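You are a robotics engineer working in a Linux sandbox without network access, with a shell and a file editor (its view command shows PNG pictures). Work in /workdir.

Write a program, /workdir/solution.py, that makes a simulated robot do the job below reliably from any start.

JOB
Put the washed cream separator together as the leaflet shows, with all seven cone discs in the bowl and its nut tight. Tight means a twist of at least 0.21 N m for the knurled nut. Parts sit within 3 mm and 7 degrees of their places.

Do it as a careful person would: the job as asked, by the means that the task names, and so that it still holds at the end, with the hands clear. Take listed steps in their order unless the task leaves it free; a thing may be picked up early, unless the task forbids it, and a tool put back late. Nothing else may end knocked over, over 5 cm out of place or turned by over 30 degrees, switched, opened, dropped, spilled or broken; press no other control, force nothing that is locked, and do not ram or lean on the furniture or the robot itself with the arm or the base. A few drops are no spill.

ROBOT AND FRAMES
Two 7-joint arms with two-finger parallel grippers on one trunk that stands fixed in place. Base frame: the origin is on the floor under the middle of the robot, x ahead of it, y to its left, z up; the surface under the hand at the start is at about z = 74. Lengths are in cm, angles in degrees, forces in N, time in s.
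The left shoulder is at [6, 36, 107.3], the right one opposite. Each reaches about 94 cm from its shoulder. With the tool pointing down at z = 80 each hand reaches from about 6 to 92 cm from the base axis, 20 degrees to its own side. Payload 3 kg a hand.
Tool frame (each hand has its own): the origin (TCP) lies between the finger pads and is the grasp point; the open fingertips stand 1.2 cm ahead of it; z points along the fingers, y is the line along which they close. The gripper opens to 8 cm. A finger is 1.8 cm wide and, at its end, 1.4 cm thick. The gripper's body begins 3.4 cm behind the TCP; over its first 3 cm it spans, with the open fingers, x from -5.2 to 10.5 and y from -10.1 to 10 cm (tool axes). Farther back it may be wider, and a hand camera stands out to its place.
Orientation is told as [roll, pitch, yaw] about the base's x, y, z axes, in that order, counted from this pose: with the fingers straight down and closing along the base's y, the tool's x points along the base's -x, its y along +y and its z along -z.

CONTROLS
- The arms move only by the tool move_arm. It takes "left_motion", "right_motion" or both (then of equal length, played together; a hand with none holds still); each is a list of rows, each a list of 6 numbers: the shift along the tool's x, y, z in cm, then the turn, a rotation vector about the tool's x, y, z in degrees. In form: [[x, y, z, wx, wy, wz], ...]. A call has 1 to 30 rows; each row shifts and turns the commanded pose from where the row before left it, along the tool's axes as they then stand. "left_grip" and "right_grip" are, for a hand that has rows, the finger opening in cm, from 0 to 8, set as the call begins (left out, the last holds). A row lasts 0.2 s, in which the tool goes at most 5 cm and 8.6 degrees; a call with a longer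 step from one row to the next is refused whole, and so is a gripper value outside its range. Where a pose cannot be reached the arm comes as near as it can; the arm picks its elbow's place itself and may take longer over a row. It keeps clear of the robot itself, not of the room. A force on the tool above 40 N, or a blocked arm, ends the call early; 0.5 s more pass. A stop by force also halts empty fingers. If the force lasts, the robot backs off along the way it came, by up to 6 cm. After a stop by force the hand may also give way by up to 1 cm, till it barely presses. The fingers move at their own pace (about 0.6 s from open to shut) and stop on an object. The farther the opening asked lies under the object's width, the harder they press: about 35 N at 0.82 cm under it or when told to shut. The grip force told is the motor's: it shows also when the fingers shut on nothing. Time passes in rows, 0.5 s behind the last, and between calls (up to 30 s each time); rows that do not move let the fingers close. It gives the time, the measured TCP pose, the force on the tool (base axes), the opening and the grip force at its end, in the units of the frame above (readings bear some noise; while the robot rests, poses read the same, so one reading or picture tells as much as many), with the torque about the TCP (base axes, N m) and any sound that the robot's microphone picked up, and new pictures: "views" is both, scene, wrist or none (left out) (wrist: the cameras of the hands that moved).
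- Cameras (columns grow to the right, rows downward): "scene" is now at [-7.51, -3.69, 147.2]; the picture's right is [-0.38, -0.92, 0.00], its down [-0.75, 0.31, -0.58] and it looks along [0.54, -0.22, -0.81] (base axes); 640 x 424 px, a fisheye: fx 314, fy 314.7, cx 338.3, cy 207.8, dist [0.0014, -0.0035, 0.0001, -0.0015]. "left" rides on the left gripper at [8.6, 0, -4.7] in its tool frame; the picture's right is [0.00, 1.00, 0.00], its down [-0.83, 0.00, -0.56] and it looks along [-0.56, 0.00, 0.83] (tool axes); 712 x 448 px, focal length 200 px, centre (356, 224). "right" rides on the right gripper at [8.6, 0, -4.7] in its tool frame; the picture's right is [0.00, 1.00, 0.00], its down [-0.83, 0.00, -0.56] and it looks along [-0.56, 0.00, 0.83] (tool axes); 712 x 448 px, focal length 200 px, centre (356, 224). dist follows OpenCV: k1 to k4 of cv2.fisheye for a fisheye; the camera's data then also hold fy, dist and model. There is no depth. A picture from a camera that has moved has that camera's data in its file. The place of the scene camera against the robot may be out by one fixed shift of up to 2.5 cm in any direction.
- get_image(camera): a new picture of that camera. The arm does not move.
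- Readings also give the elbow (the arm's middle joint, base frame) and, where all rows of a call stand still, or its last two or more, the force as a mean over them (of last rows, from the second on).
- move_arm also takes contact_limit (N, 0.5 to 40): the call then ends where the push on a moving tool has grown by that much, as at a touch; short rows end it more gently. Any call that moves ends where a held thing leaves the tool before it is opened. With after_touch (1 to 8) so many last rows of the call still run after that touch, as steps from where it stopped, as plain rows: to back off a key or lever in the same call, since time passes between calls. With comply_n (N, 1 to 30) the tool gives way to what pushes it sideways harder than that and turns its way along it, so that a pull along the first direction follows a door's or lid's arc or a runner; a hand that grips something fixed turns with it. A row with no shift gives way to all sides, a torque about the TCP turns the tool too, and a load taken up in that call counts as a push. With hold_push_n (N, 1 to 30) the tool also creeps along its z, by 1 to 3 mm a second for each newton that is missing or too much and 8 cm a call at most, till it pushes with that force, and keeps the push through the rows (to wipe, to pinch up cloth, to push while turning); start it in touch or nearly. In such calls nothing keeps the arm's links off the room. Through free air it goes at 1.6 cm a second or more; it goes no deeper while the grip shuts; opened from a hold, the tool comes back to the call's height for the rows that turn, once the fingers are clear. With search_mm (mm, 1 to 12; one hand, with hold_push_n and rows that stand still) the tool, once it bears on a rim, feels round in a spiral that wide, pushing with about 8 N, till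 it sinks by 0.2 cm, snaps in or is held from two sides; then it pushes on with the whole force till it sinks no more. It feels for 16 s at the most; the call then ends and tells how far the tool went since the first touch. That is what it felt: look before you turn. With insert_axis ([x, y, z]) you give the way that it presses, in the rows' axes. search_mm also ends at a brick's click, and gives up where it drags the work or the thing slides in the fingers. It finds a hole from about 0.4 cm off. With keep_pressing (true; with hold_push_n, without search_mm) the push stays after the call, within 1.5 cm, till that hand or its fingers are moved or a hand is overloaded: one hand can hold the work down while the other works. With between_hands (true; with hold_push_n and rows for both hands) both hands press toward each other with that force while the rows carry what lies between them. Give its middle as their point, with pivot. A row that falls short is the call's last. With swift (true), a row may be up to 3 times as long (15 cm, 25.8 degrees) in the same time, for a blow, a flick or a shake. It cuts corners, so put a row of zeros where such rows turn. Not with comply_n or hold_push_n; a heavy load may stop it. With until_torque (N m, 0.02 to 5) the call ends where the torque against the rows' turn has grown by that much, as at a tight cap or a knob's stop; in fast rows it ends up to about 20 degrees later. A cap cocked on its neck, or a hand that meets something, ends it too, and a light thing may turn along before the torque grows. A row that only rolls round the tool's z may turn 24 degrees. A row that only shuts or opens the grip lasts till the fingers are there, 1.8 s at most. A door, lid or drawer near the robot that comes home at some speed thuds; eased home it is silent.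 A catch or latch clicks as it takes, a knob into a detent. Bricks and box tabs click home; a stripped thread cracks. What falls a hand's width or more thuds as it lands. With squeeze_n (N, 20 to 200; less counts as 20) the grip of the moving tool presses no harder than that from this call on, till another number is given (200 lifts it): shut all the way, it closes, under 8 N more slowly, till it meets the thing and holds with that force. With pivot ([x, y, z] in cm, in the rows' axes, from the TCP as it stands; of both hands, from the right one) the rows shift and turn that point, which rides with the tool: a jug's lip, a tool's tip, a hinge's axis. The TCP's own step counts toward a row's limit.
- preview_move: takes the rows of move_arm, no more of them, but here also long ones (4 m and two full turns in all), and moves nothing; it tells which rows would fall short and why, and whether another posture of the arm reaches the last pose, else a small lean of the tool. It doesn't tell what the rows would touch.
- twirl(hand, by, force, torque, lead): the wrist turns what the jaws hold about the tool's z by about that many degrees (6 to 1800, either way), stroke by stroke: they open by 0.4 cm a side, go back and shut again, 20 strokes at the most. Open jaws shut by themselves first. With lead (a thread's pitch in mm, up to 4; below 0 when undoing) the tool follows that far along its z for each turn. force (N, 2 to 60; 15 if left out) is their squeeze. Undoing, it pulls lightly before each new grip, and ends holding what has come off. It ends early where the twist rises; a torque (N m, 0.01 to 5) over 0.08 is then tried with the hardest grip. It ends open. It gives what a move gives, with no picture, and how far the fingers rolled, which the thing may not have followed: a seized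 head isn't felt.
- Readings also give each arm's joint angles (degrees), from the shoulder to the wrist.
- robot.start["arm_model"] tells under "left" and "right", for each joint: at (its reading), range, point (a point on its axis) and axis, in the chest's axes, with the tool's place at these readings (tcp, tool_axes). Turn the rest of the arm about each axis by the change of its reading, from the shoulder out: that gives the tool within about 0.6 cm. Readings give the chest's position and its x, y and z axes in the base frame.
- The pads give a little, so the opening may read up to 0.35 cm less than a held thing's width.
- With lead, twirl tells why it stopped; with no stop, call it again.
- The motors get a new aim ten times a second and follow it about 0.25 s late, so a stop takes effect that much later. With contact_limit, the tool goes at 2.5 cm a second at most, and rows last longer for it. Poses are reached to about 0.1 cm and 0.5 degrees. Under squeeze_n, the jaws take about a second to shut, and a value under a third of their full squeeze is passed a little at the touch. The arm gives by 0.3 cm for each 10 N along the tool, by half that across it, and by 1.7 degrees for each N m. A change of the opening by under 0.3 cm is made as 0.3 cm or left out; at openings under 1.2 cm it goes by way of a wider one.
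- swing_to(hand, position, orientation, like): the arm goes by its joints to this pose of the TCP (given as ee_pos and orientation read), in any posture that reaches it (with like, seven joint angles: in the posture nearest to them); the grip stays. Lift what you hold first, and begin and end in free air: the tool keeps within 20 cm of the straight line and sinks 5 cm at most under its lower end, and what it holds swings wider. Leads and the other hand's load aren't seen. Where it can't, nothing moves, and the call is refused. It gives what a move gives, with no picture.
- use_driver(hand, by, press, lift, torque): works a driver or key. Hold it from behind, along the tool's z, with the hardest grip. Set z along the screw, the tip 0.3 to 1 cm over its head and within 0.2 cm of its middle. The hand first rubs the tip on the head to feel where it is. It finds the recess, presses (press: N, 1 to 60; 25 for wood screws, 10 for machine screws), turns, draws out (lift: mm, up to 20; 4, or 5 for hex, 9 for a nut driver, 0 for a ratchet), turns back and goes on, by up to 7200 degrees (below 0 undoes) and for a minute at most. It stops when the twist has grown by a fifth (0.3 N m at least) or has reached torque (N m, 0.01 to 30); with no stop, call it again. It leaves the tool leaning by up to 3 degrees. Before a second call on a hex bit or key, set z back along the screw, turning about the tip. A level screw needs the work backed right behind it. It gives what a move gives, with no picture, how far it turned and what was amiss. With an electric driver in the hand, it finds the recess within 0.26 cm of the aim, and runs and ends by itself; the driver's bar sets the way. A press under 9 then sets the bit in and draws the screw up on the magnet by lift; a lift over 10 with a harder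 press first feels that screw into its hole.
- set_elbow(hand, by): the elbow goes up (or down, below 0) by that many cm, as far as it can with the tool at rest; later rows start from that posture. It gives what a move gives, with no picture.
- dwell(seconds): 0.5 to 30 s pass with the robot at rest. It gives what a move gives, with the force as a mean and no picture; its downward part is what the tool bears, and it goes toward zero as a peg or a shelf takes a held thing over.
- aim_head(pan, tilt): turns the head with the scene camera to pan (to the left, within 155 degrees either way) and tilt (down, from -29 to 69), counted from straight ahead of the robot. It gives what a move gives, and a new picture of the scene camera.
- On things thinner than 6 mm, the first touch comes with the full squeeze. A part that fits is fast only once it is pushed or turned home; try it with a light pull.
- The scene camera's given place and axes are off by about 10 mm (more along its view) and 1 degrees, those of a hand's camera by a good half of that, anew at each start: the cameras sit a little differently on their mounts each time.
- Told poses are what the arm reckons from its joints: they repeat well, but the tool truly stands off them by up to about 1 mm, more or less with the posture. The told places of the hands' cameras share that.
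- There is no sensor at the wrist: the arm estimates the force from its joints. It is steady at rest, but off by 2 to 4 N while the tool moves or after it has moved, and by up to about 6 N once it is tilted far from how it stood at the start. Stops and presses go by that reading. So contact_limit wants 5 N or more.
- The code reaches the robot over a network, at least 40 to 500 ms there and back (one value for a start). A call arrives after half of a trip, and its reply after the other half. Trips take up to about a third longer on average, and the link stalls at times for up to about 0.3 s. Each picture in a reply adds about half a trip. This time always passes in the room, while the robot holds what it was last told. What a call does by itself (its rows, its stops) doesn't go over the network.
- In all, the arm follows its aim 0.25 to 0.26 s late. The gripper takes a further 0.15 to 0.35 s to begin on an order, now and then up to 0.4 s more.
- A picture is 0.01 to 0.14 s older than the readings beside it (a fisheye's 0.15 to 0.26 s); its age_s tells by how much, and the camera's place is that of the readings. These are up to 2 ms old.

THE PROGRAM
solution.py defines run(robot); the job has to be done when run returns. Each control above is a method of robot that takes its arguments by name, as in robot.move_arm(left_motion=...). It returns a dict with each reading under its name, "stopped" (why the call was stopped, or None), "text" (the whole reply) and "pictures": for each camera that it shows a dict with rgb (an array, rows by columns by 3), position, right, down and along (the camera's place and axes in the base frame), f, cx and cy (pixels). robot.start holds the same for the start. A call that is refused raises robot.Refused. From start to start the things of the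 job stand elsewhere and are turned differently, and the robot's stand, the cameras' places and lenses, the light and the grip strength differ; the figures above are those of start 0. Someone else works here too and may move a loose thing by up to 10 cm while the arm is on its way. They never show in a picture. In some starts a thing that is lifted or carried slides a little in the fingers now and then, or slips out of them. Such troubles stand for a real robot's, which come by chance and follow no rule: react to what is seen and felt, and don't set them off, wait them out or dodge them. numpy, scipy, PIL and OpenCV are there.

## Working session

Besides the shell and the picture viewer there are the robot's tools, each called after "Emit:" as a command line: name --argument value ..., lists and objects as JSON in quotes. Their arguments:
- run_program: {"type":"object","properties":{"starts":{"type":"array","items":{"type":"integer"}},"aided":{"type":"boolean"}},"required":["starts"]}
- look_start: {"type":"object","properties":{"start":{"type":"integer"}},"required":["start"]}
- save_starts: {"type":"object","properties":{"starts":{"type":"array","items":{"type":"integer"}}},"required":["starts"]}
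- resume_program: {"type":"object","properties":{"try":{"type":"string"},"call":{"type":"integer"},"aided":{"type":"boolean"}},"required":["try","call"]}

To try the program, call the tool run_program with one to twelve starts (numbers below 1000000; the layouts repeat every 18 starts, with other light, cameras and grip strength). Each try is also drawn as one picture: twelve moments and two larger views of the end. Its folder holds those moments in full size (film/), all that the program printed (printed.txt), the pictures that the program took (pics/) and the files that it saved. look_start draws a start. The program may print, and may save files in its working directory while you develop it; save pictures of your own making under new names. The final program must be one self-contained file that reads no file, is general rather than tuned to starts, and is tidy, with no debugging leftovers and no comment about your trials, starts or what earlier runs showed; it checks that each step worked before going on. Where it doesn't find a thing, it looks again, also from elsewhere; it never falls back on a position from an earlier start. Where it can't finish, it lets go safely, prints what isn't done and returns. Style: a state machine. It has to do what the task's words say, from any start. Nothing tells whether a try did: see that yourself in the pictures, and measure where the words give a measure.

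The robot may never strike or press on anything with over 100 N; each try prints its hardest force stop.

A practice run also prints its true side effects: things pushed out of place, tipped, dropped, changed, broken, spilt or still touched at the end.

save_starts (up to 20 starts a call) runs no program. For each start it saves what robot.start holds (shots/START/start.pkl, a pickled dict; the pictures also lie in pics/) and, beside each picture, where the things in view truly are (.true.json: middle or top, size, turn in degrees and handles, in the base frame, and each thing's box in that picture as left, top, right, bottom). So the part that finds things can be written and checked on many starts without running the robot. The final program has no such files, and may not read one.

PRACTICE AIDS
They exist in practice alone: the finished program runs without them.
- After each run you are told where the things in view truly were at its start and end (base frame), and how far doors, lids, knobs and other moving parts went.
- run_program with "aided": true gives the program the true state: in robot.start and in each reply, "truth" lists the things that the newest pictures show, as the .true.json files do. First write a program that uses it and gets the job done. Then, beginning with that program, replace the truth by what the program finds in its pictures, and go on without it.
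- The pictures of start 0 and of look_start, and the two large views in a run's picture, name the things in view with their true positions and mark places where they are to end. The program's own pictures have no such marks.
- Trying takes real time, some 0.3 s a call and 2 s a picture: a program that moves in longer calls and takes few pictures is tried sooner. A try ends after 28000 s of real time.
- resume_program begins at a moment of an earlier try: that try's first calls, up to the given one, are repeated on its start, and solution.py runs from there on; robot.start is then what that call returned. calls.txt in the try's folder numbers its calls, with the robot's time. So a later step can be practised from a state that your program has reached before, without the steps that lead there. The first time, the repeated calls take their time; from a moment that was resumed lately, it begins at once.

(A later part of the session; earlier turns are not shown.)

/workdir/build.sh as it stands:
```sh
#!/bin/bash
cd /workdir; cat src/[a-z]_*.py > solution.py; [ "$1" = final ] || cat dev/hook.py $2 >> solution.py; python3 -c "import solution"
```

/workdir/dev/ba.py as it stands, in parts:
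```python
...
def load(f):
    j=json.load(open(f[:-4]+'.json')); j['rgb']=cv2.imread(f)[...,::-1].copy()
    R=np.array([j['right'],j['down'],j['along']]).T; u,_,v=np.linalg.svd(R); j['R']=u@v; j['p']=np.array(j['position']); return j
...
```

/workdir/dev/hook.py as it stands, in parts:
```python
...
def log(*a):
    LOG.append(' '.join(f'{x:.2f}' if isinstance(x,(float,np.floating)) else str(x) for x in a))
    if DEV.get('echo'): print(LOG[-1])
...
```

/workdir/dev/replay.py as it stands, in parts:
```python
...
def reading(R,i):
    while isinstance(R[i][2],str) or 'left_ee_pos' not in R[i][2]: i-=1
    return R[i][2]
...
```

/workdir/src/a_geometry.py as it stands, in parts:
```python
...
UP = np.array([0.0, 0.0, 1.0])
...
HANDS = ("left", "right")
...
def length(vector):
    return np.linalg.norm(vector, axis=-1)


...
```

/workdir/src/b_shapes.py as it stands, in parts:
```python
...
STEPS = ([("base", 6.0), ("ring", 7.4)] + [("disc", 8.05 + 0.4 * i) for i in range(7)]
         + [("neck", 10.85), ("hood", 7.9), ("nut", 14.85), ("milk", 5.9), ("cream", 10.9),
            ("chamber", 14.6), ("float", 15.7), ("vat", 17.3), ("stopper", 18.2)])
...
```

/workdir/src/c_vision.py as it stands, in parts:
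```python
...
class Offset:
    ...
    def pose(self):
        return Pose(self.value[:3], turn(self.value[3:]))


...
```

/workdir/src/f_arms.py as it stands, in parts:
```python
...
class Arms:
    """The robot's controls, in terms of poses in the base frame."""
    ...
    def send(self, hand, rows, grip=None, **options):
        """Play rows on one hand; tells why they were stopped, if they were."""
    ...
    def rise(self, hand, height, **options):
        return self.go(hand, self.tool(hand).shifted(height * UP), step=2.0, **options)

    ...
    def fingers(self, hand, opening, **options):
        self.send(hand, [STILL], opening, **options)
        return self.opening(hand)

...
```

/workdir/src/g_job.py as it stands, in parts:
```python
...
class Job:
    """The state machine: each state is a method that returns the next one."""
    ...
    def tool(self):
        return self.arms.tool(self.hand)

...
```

```bash
cd /workdir && cat src/f_*.py; grep -n "stopper\|\"float\"\|\"vat\"" src/d_*.py src/e_*.py; cat dev/x_stop.py | head -60
```

```text
# ---------------------------------------------------------------------------- the arms

STILL = [0.0] * 6
# Tours of the cameras over the table: the near and the far line, and a shift to the left.
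TOURS = ((44, 62, 0), (52, 58, -10), (38, 55, 6))


def yaw_of(tool):
    return Pose(R=tool.R @ FINGERS_DOWN).yaw


def between(start, end, yaw_change=0.0, step=4.0):
    """Poses that lead from one pose to another: straight, turning about the vertical."""
    (yaw0, tilt0), (yaw1, tilt1) = ((yaw_of(pose), lean(-pose.R[:, 2])) for pose in (start, end))
    yaw = yaw_change + wrap(yaw1 - yaw0 - yaw_change)
    count = int(max(length(end.p - start.p) / step, (abs(yaw) + length(tilt1 - tilt0)) / 8)) + 1
    return [Pose(start.p + share * (end.p - start.p),
                 attitude(yaw0 + share * yaw, tilt0 + share * (tilt1 - tilt0)))
            for share in np.arange(1, count + 1) / count]


def rows_of(poses):
    steps = [a.inverse() @ b for a, b in zip(poses, poses[1:])]
    return [[*map(float, step.p), *map(float, turn_vector(step.R))] for step in steps]


class Arms:
    """The robot's controls, in terms of poses in the base frame."""

    def __init__(self, robot, scene):
        self.robot, self.scene, self.reading = robot, scene, robot.start
        self.mounts = {hand: Offset([0.8] * 3 + [0.5] * 3) for hand in HANDS}
        self.side_steps = itertools.cycle((-20, 0, 20))

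    def tool(self, hand):
        angles = Rotation.from_euler("xyz", self.reading[hand + "_orientation"], degrees=True)
        return Pose(self.reading[hand + "_ee_pos"], angles.as_matrix() @ FINGERS_DOWN)

    def opening(self, hand):
        return self.reading[hand + "_gripper_width"]

    def view(self, hand, reply=None):
        reply = reply or self.robot.get_image(camera=hand)
        return View(reply["pictures"][hand], self.mounts[hand], self.opening(hand))

    def send(self, hand, rows, grip=None, **options):
        """Play rows on one hand; tells why they were stopped, if they were."""
        if grip is not None:
            options[hand + "_grip"] = float(grip)
        for first in range(0, len(rows), 30):
            options[hand + "_motion"] = rows[first:first + 30]
            self.reading = self.robot.move_arm(**options)
            if self.reading["stopped"]:
                break
        return self.reading["stopped"]

    def follow(self, hand, path, **options):
        return self.send(hand, rows_of([self.tool(hand)] + path), **options)

    def go(self, hand, pose, step=4.0, **options):
        return self.follow(hand, between(self.tool(hand), pose, step=step), **options)

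    def rise(self, hand, height, **options):
        return self.go(hand, self.tool(hand).shifted(height * UP), step=2.0, **options)

    def feel(self, hand, pose, force=7.0, step=0.5):
        """Go to a pose until something is touched; tells how far from it the tool ended."""
        self.go(hand, pose, step, contact_limit=force)
        return length(self.tool(hand).p - pose.p)

    def fingers(self, hand, opening, **options):
        self.send(hand, [STILL], opening, **options)
        return self.opening(hand)

    def twirl(self, hand, **options):
        """Turn what is between the fingers; tells whether the torque was reached."""
        self.reading = self.robot.twirl(hand=hand, **options)
        return "torque asked" in (self.reading["stopped"] or "")

    def twist(self, hand):
        return self.reading[hand + "_wrist_torque"][2]

    def try_twist(self, hand, torque, grip):
        """Grip and turn clockwise in small steps, up to a torque; gives the most that was felt."""
        gripped = abs(self.fingers(hand, 0, squeeze_n=200) - grip.width) < 0.4
        twists = [self.twist(hand)]
        while gripped and len(twists) < 10 and twists[-1] - twists[0] < torque:
            self.send(hand, [[0, 0, 0, 0, 0, 1.2]] * 4)
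            twists.append(self.twist(hand))
        self.fingers(hand, grip.after)
        return max(twists) - max(twists[0], self.twist(hand))

    def yaw_change(self, hand, start, end):
        """About how far to turn between two poses so that the wrist keeps within its range."""
        ends = np.array([start.p, end.p])
        roll = posture(hand, ends, np.array([start.R, end.R])).roll
        if length(start.p - self.tool(hand).p) < 0.01:
            roll[0] = SIDE[hand] * self.reading[hand + "_joint angles"][6]
        return np.diff(roll + bearing(ends - shoulder(hand)))[0]

    def turn_to(self, hand, pose):
        tool = self.tool(hand)
        self.follow(hand, between(tool, pose, self.yaw_change(hand, tool, pose)))

    def route(self, hand, start, end, load=None):
        """A path that rises only as far as the hand and its load need to clear everything."""
        yaw_change = self.yaw_change(hand, start, end)
        balls = [BODY_BALLS, finger_balls(self.opening(hand))]
        if load:
            balls.append(balls_of(Thing(load.kind, start.inverse() @ load.pose)))
        else:
            balls += [finger_balls(2), finger_balls(8)]
        columns = self.scene.columns(self.scene.others(load))
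        columns = [row for row in columns if row[-1] < WALL_TOP]
        for height in min(start.p[2], end.p[2]) + np.arange(40):
            above = [pose.at_height(max(height, pose.p[2])) for pose in (start, end)]
            dense = above[:1] + between(*above, yaw_change, step=1.5)
            p, R = np.array([pose.p for pose in dense]), np.array([pose.R for pose in dense])
            swept = np.hstack([carried(np.vstack(balls), p, R), posture(hand, p, R).balls])
            if min(clearance(swept, columns).min(), over_table(swept).min()) > 1.3 or height > 116:
                break
        step = 3.0 if load else 4.5
        return (between(start, above[0], step=2.5) + between(*above, yaw_change, step)
                + above[1:] + between(above[1], end, step=2.5))

    def reaches(self, hand, path):
        """Whether the robot itself expects to follow a path."""
        rows = rows_of([self.tool(hand)] + [path[i] for i in thin_out(path, 30)])
        try:
            reply = self.robot.preview_move(**{hand + "_motion": rows})
        except self.robot.Refused:
            return False
        return "every row is in reach" in reply["text"]

    def travel(self, hand, pose, load=None, grip=None):
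        """Go to a pose by a clear route; tells whether the tool got there."""
        stopped = self.follow(hand, self.route(hand, self.tool(hand), pose, load), grip=grip)
        return not stopped and self.tool(hand).is_near(pose, 1.5, 4)

    def park(self, hand):
        """Take a hand out of the other's way, keeping it off the wall."""
        y = np.clip(self.scene.drive.pose.p[1] + 48, 32, 46) if hand == "left" else -46
        rest = Pose([32, y, 108], attitude(0))
        if length(self.tool(hand).p - rest.p) > 3:
            self.travel(hand, rest)

    def look_at(self, hand, target, distances, yaw):
        """A view of a target from about a yaw, as a list of one or, if out of reach, none."""
        self.park(OTHER[hand])
        for pose in viewpoints(self.scene, hand, target, distances, yaw + span(30, 15)):
            if self.reaches(hand, self.route(hand, self.tool(hand), pose)):
                self.travel(hand, pose, grip=8)
                return [self.view(hand)]
        return []

    def look_round(self, target, distances):
        """Views of a target from three sides, which are not those of the time before."""
        views, yaws = [], np.array([75, 0, -75, -150]) + next(self.side_steps)
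        for hand in sorted(HANDS, key=lambda hand: length(target - shoulder(hand))):
            for yaw in yaws * SIDE[hand] + bearing(target - shoulder(hand)):
                if len(views) < 3:
                    views += self.look_at(hand, target, distances, yaw)
        return views

    def look_over_table(self, near, far, shift):
        """Views of the whole table."""
        if self.scene.drive:
            for hand in sorted(HANDS, key=lambda hand: -self.tool(hand).p[0]):
                self.park(hand)
        return [view for x, pitch, y in ((near, 20, 28), (near, 20, 4), (far, 3, 4), (far, 3, 28))
                for view in self.look_with_both(x, (y + shift, y + shift - 50), pitch, 108)]

    def look_with_both(self, x, ys, pitch, height):
        """Views from both cameras, side by side high over the table."""
        R, rows = attitude(0, [0, pitch, 0]), {}
        for hand, y in zip(HANDS, ys):
            tool = self.tool(hand)
            rows[hand] = rows_of([tool] + between(tool, Pose([x, y, height] - R @ LENS.p, R)))
        count = max(map(len, rows.values())) + 1
        self.reading = self.robot.move_arm(views="wrist", **{
            hand + "_motion": (rows[hand] + [STILL] * count)[:count] for hand in HANDS})
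        return [self.view(hand, self.reading) for hand in HANDS]


src/d_scene.py:101:    play = 0.3 if thing.kind == "float" else 0.03
src/d_scene.py:195:        play = 0 if kind == "stopper" else min(0.09, length(aside))
src/d_scene.py:338:        marks = [self.drive] + [t for t in self.stack if t.kind not in ("ring", "disc", "float")]
src/d_scene.py:355:        ring, stopper = (next(thing.pose.p for thing in self.loose if thing.kind == kind)
src/d_scene.py:356:                         for kind in ("ring", "stopper"))
src/d_scene.py:357:        self.holder = Pose(stopper)
src/d_scene.py:359:        small = Pose(ring + 1.2 * unit(ring - stopper), spin(bearing(ring - stopper) + 90))
src/d_scene.py:363:        self.pegs += [column(Pose(stopper), (0, 0), 1.4, TABLE + 2.7),
src/e_plan.py:38:    "float": [Grip("across", 0, 1.0, 0.75, 0.5, 6.4, 4.87, 5.4),
src/e_plan.py:40:    "vat": [Grip("wall", 6.75, 5.4, 0, 4.1, 2.4, 0.32, 1.8)],
src/e_plan.py:41:    "stopper": [Grip("across", 0, 6.8, 0.2, 0, 4, 1.65, 3.2)],
src/e_plan.py:233:        """Where the thing can be put by: the stopper in its holder, the others on the table."""
src/e_plan.py:234:        return [self.scene.holder] if self.kind == "stopper" else self.free_poses(margin=1.5)
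src/e_plan.py:306:        if self.kind == "stopper":
src/e_plan.py:338:        if self.kind == "stopper":
_survey=Job.survey
def _x(J):
    _survey(J); S=J.scene; A=J.arms; DEV['state']='x'
    for gi,g in enumerate([GRIPS['stopper'][0],Grip("across",0,4.5,0,0,3.4,0.8,3.2)]):
        GRIPS['stopper']=[g]; vat=J.loose_parts(16)[0]; goal=Pose(vat.pose.p+.9*UP); J.part=J.loose_parts(17)[0]
        for J.plan in Planner(S,J.part).transfers(goal)[:8]:
            if J.reachable(J.plan): break
        else: log('no plan'); continue
        h=J.hand=J.plan.hand; log('GRIP',gi,h,Pose(R=J.plan.place.R@FINGERS_DOWN).tilt); J.approach(); J.grasp()
        A.travel(h,J.goal().at_height(82)@J.hold,J.part); J.measure_hold()
        for i,off in enumerate(([.25,0,0],[0,.25,0],[-.15,-.15,0])):
            A.feel(h,J.goal().at_height(goal.p[2]+2.6)@J.hold); J.measure_hold()
            v=refit([A.view(h)],vat,.3,[J.part]); J.plan=J.plan._replace(goal=Pose(v.pose.p+.9*UP)); off=J.tool.R@off*[1,1,0]
            A.feel(h,J.goal().at_height(goal.p[2]+1.95).shifted(off)@J.hold); A.feel(h,J.goal().shifted(off-.4*UP)@J.hold,6,step=.2); z=J.foot()-goal.p[2]
            A.send(h,[STILL]*2,hold_push_n=30 if gi and i==2 else 8,search_mm=4,insert_axis=(-J.tool.R[2]).tolist())
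            log('  touch',z,'after',J.held_pose().p-J.goal().p,'F',A.reading[h+'_ft_force'],'t',A.reading['t']-REC[-2][2]['t']); J.measure_hold(); log('   measured',J.held_pose().p-J.goal().p,J.held_pose().tilt)
        if gi: J.let_go()
        else:
            A.rise(h,8); J.measure_hold(); J.put_down(); J.carry(); J.lower(); J.release()
    J.tried=[]; J.set_aside=[k for k in SHAPES if k not in('hood','nut')]; del STEPS[12:]; del STEPS[2:10]
    return J.choose
Job.survey=_x
_screw=Job.screw
def _s(J,home,r):
    x=_screw(J,home,r)
    if x:
        for tq in (.4,.6,.9,1.5):
            J.arms.feel(J.hand,Pose(home.p+1.55*UP,J.plan.pick.R)); log('tq',tq); J.arms.try_twist(J.hand,tq,J.plan.grip)
    return x
Job.screw=_s
```

```bash
cd /workdir && cat > dev/flo3.py <<'E'
import glob,pickle,sys,numpy as np
np.set_printoptions(precision=1,suppress=True,linewidth=220)
N=('milk spout','cream spout','float chamber','float','milk vat')
def T(r): return {t['name']:np.r_[t['centre'][:2],t['yaw']] for t in r.get('truth',[])}
for f in sorted(glob.glob(f'/workdir/runs/{sys.argv[1]}*/rec.pkl')):
    R=pickle.load(open(f,'rb'))
    P=[i for i,(n,k,r) in enumerate(R) if n=='get_image' and all(x in T(r) for x in N)]
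    for i,(n,k,r) in enumerate(R):
        if k.get('contact_limit',0)>=30 and any(j>i for j in P):
            a,b=T(R[max(j for j in P if j<i)][2]),T(R[min(j for j in P if j>i)][2])
            if a['milk vat'][0]-a['float'][0]>2: continue
            h='left' if 'left_motion' in k else 'right'; p=next(R[j][2] for j in range(i-1,0,-1) if R[j][0]=='move_arm')
            print(f.split('/')[3],i,'d',np.array(r[h+'_ee_pos'])-p[h+'_ee_pos'],'z',r[h+'_ee_pos'][2],'F',r[h+'_ft_force'],'ori',np.array(r[h+'_orientation'][:2]).round(),'|',*[f'{np.hypot(*(b[x]-a[x])[:2]):.1f}/{(b[x]-a[x])[2]:.0f}' for x in N], 'snd' if 'sound' in r['text'] else '')
E
python3 dev/flo3.py 0; python3 - <<'E'
import pickle
R=pickle.load(open('/workdir/runs/022_start15/rec.pkl','rb'))
print(R[587][2]['text']); print([t for t in R[588][2]['truth'] if t['name'] in('float','vat stopper')]); print(R[588][2].keys())
E
```

```text
018_start1 304 d [ 0.  -0.  -1.1] z 99.16 F [-5.0, 2.2, 20.2] ori [-0.  0.] | 0.0/0 0.0/0 0.1/0 0.1/-1 0.1/0 
018_start11 337 d [ 0.3 -0.1 -1.1] z 99.28 F [-1.6, 2.7, 20.9] ori [-0.  1.] | 0.0/0 0.0/0 0.1/0 0.1/0 0.1/0 
018_start13 302 d [ 0.   0.1 -1.2] z 99.22 F [-5.0, -2.3, 23.2] ori [0. 1.] | 0.0/0 0.0/0 0.0/0 0.0/0 0.1/-1 
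019_start16 322 d [-0.  -0.1 -1.2] z 99.22 F [-2.8, 4.7, 27.6] ori [-0.  1.] | 0.0/0 0.0/0 0.0/0 0.0/0 0.0/0 
019_start3 362 d [ 0.   0.  -1.2] z 99.14 F [-0.7, 1.0, 4.6] ori [1. 1.] | 0.0/0 0.0/0 0.1/0 0.0/0 0.1/0 
019_start4 298 d [ 0.4 -0.2 -0.1] z 100.47 F [-0.5, 1.5, 2.1] ori [-1. -8.] | 0.0/0 0.0/0 0.0/0 0.0/0 0.0/0 
019_start4 303 d [ 0.3 -0.2 -0.7] z 99.75 F [4.0, -0.8, 27.7] ori [ -1. -11.] | 0.0/0 0.2/0 0.2/0 0.2/0 0.3/0 
019_start4 308 d [ 0.3 -0.2 -0.2] z 99.7 F [-0.7, 0.9, 1.0] ori [ -0. -25.] | 0.0/0 0.0/0 0.1/0 0.1/0 0.1/0 
019_start4 313 d [ 0.1 -0.1 -0.8] z 98.56 F [-1.9, 1.9, 25.2] ori [  0. -21.] | 0.0/0 0.0/0 0.0/0 0.0/0 0.0/0 
019_start6 318 d [ 0.2 -0.2 -0.1] z 100.63 F [1.3, 1.7, 5.9] ori [ 0. -7.] | 0.0/0 0.0/0 0.0/0 0.0/0 0.1/0 
019_start6 323 d [ 0.2  0.1 -1.3] z 99.34 F [3.2, -2.1, 26.1] ori [-0. -9.] | 0.0/0 0.0/0 0.0/0 0.0/0 0.1/0 
019_start6 329 d [-0.1 -0.1 -2. ] z 97.37 F [-2.9, 1.1, 16.8] ori [  0. -20.] | 0.0/0 0.0/0 0.0/1 0.0/0 0.1/-1 
021_start36 341 d [ 0.1 -0.1 -1.2] z 99.13 F [-3.3, 4.5, 23.5] ori [-1. -8.] | 0.0/0 0.0/0 0.0/0 0.0/0 0.1/0 
021_start38 326 d [-0.  -0.  -1.2] z 99.12 F [-4.5, 4.9, 23.6] ori [0. 0.] | 0.0/0 0.0/0 0.0/0 0.1/0 0.1/0 
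021_start40 353 d [ 0.  -0.1 -1.2] z 99.22 F [-2.8, 1.8, 20.3] ori [-0. -8.] | 0.0/0 0.0/0 0.0/0 0.0/0 0.0/0 
021_start41 313 d [ 0.  -0.  -1.2] z 99.18 F [-1.6, 0.7, 22.8] ori [ 0. -0.] | 0.0/0 0.0/0 0.0/0 0.0/0 0.0/0 
021_start42 319 d [ 0. -0. -1.] z 99.23 F [-6.0, 2.4, 20.5] ori [ 0. -7.] | 0.0/0 0.0/0 0.0/0 0.0/0 0.0/0 
021_start43 473 d [ 0.1 -0.1 -1.2] z 99.12 F [-1.3, 0.4, 20.0] ori [ 0. -8.] | 0.0/0 0.0/0 0.0/0 0.0/0 0.0/0 
021_start44 474 d [ 0.  -0.1 -1.2] z 99.26 F [-0.3, 2.5, 20.9] ori [-0. -8.] | 0.0/0 0.0/0 0.0/0 0.0/0 0.0/0 
021_start45 334 d [-0.  -0.  -1.2] z 99.09 F [0.9, 2.3, 21.8] ori [  0. -16.] | 0.0/0 0.0/0 0.0/0 0.0/0 0.0/0 
022_start1 529 d [-0.  -0.  -1.1] z 99.15 F [-1.7, -2.1, 25.4] ori [-0.  8.] | 0.0/0 0.0/0 0.0/0 0.0/0 0.0/0 
022_start10 1885 d [ 0.  -0.  -1.2] z 99.04 F [-4.5, 2.8, 23.0] ori [-0.  8.] | 0.0/0 0.0/0 0.0/0 0.1/0 0.0/0 
022_start15 587 d [ 0.2  0.1 -1.2] z 98.85 F [-1.3, 1.0, 1.4] ori [-0. -8.] | 0.1/0 0.1/-3 0.2/-2 0.8/-2 0.1/0 
028_start1 646 d [ 0.1 -0.4 -0.1] z 98.55 F [-1.4, -0.5, 1.6] ori [ -1. -16.] | 0.0/0 0.2/1 0.4/1 0.0/0 0.5/1 
t: 869.1
left_ee_pos: [31.92, 31.82, 108.07]
left_orientation: [0.0, 0.2, 0.2]
left_ft_force: [0.3, -0.5, -0.8]
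left_wrist_torque: [0.0, -0.02, -0.1]
left_gripper_width: 7.96
left_gripper_force: 0.1
left_joint angles: [-55.0, -84.1, 44.5, 157.7, 44.9, 100.2, -39.2]
left_elbow: [-7.01, 7.4, 116.39]
right_ee_pos: [51.51, -16.89, 98.85]
right_orientation: [-0.1, -7.5, 22.5]
right_ft_force: [-1.3, 1.0, 1.4]
right_wrist_torque: [-0.24, -0.07, -0.07]
right_gripper_width: 1.7
right_gripper_force: 33.8
right_joint angles: [-77.6, 28.5, 101.4, 138.5, -40.2, 46.9, 28.9]
right_elbow: [16.81, -47.61, 135.89]
right joints allow a turn about the tool's z of: [110.0, -250.0]
chest position: [0.0, -0.02, 107.29]
chest axes: [[1.0, 0.0, 0.0001], [0.0, 1.0, 0.0001], [-0.0001, -0.0001, 1.0]]
head pan, tilt: [2.1, 49.1]
stopped in row 25 (right hand): the force on the tool changed by as much as was asked; the commanded pose now lies on the row's line, as far along as the tool got
[{'name': 'float', 'centre': [51.6, -16.6, 90.7], 'size': [5.0, 5.0, 1.6], 'yaw': 135.0, 'tilt': 6, 'foot_top_z': [89.7, 91.8]}]
dict_keys(['stopped', 'text', 'taken', 'truth', 'pictures'])
```

```bash
cd /workdir && cat > dev/x_push.py <<'E'
SHOW={'milk spout':'milk','cream spout':'cream','float chamber':'cham','float':'FLOAT','milk vat':'vat','vat stopper':'stop'}
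def peek(A,h,tag=''):
    r=A.robot.get_image(camera=h); R=A.reading
    s=' '.join(f"{SHOW[t['name']]}{t['centre']}{t['yaw']:.0f}/{t['tilt']}".replace(' ','') for t in r.get('truth',[]) if t['name'] in SHOW).split()
    new=[x for x in s if x not in DEV.get('peek',[])]; DEV['peek']=s
    log('@',tag,R[h+'_ee_pos'],'F',R[h+'_ft_force'],'STOP' if R['stopped'] else '',R.get('sound',''),*new)
_run=run
def run(robot):
    if robot.start.get('t',1)==0: return _run(robot)
    A=Arms(robot,None); A.reading=robot.dwell(seconds=0.5); h=min(HANDS,key=lambda h:A.tool(h).p[2]); DEV['echo']=1
    peek(A,h,'start'); experiment(A,h)
def experiment(A,h):
    for i in range(14):
        A.send(h,[[*map(float,A.tool(h).R.T@(-.1*UP)),0,0,0]]*2); peek(A,h,'down')
        if A.reading[h+'_ft_force'][2]>30 or A.reading['stopped']: break
    for i in range(8):
        A.send(h,[[*map(float,A.tool(h).R.T@(.1*UP)),0,0,0]]*2); peek(A,h,'up')
        if A.reading[h+'_ft_force'][2]<3: break
    A.fingers(h,3.2); peek(A,h,'open'); A.rise(h,6); peek(A,h,'risen')
_survey=Job.survey
def _x(J):
    _survey(J); J.set_aside=[k for k in ('hood','nut')]; del STEPS[1:12]
    return J.choose
Job.survey=_x
_send=Arms.send
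def _s(A,h,rows,grip=None,**k):
    x=_send(A,h,rows,grip,**k); J=DEV.get('job')
    if J and J.step>=5 and length((A.tool(h).p-J.scene.drive.pose.p)[:2])<9 and DEV.get('truth'): peek(A,h,f"#{len(REC)-1} {DEV['state']} {k.get('contact_limit','')}")
    return x
Arms.send=_s
E
./build.sh dev dev/x_push.py
```

```text
(no output)
```

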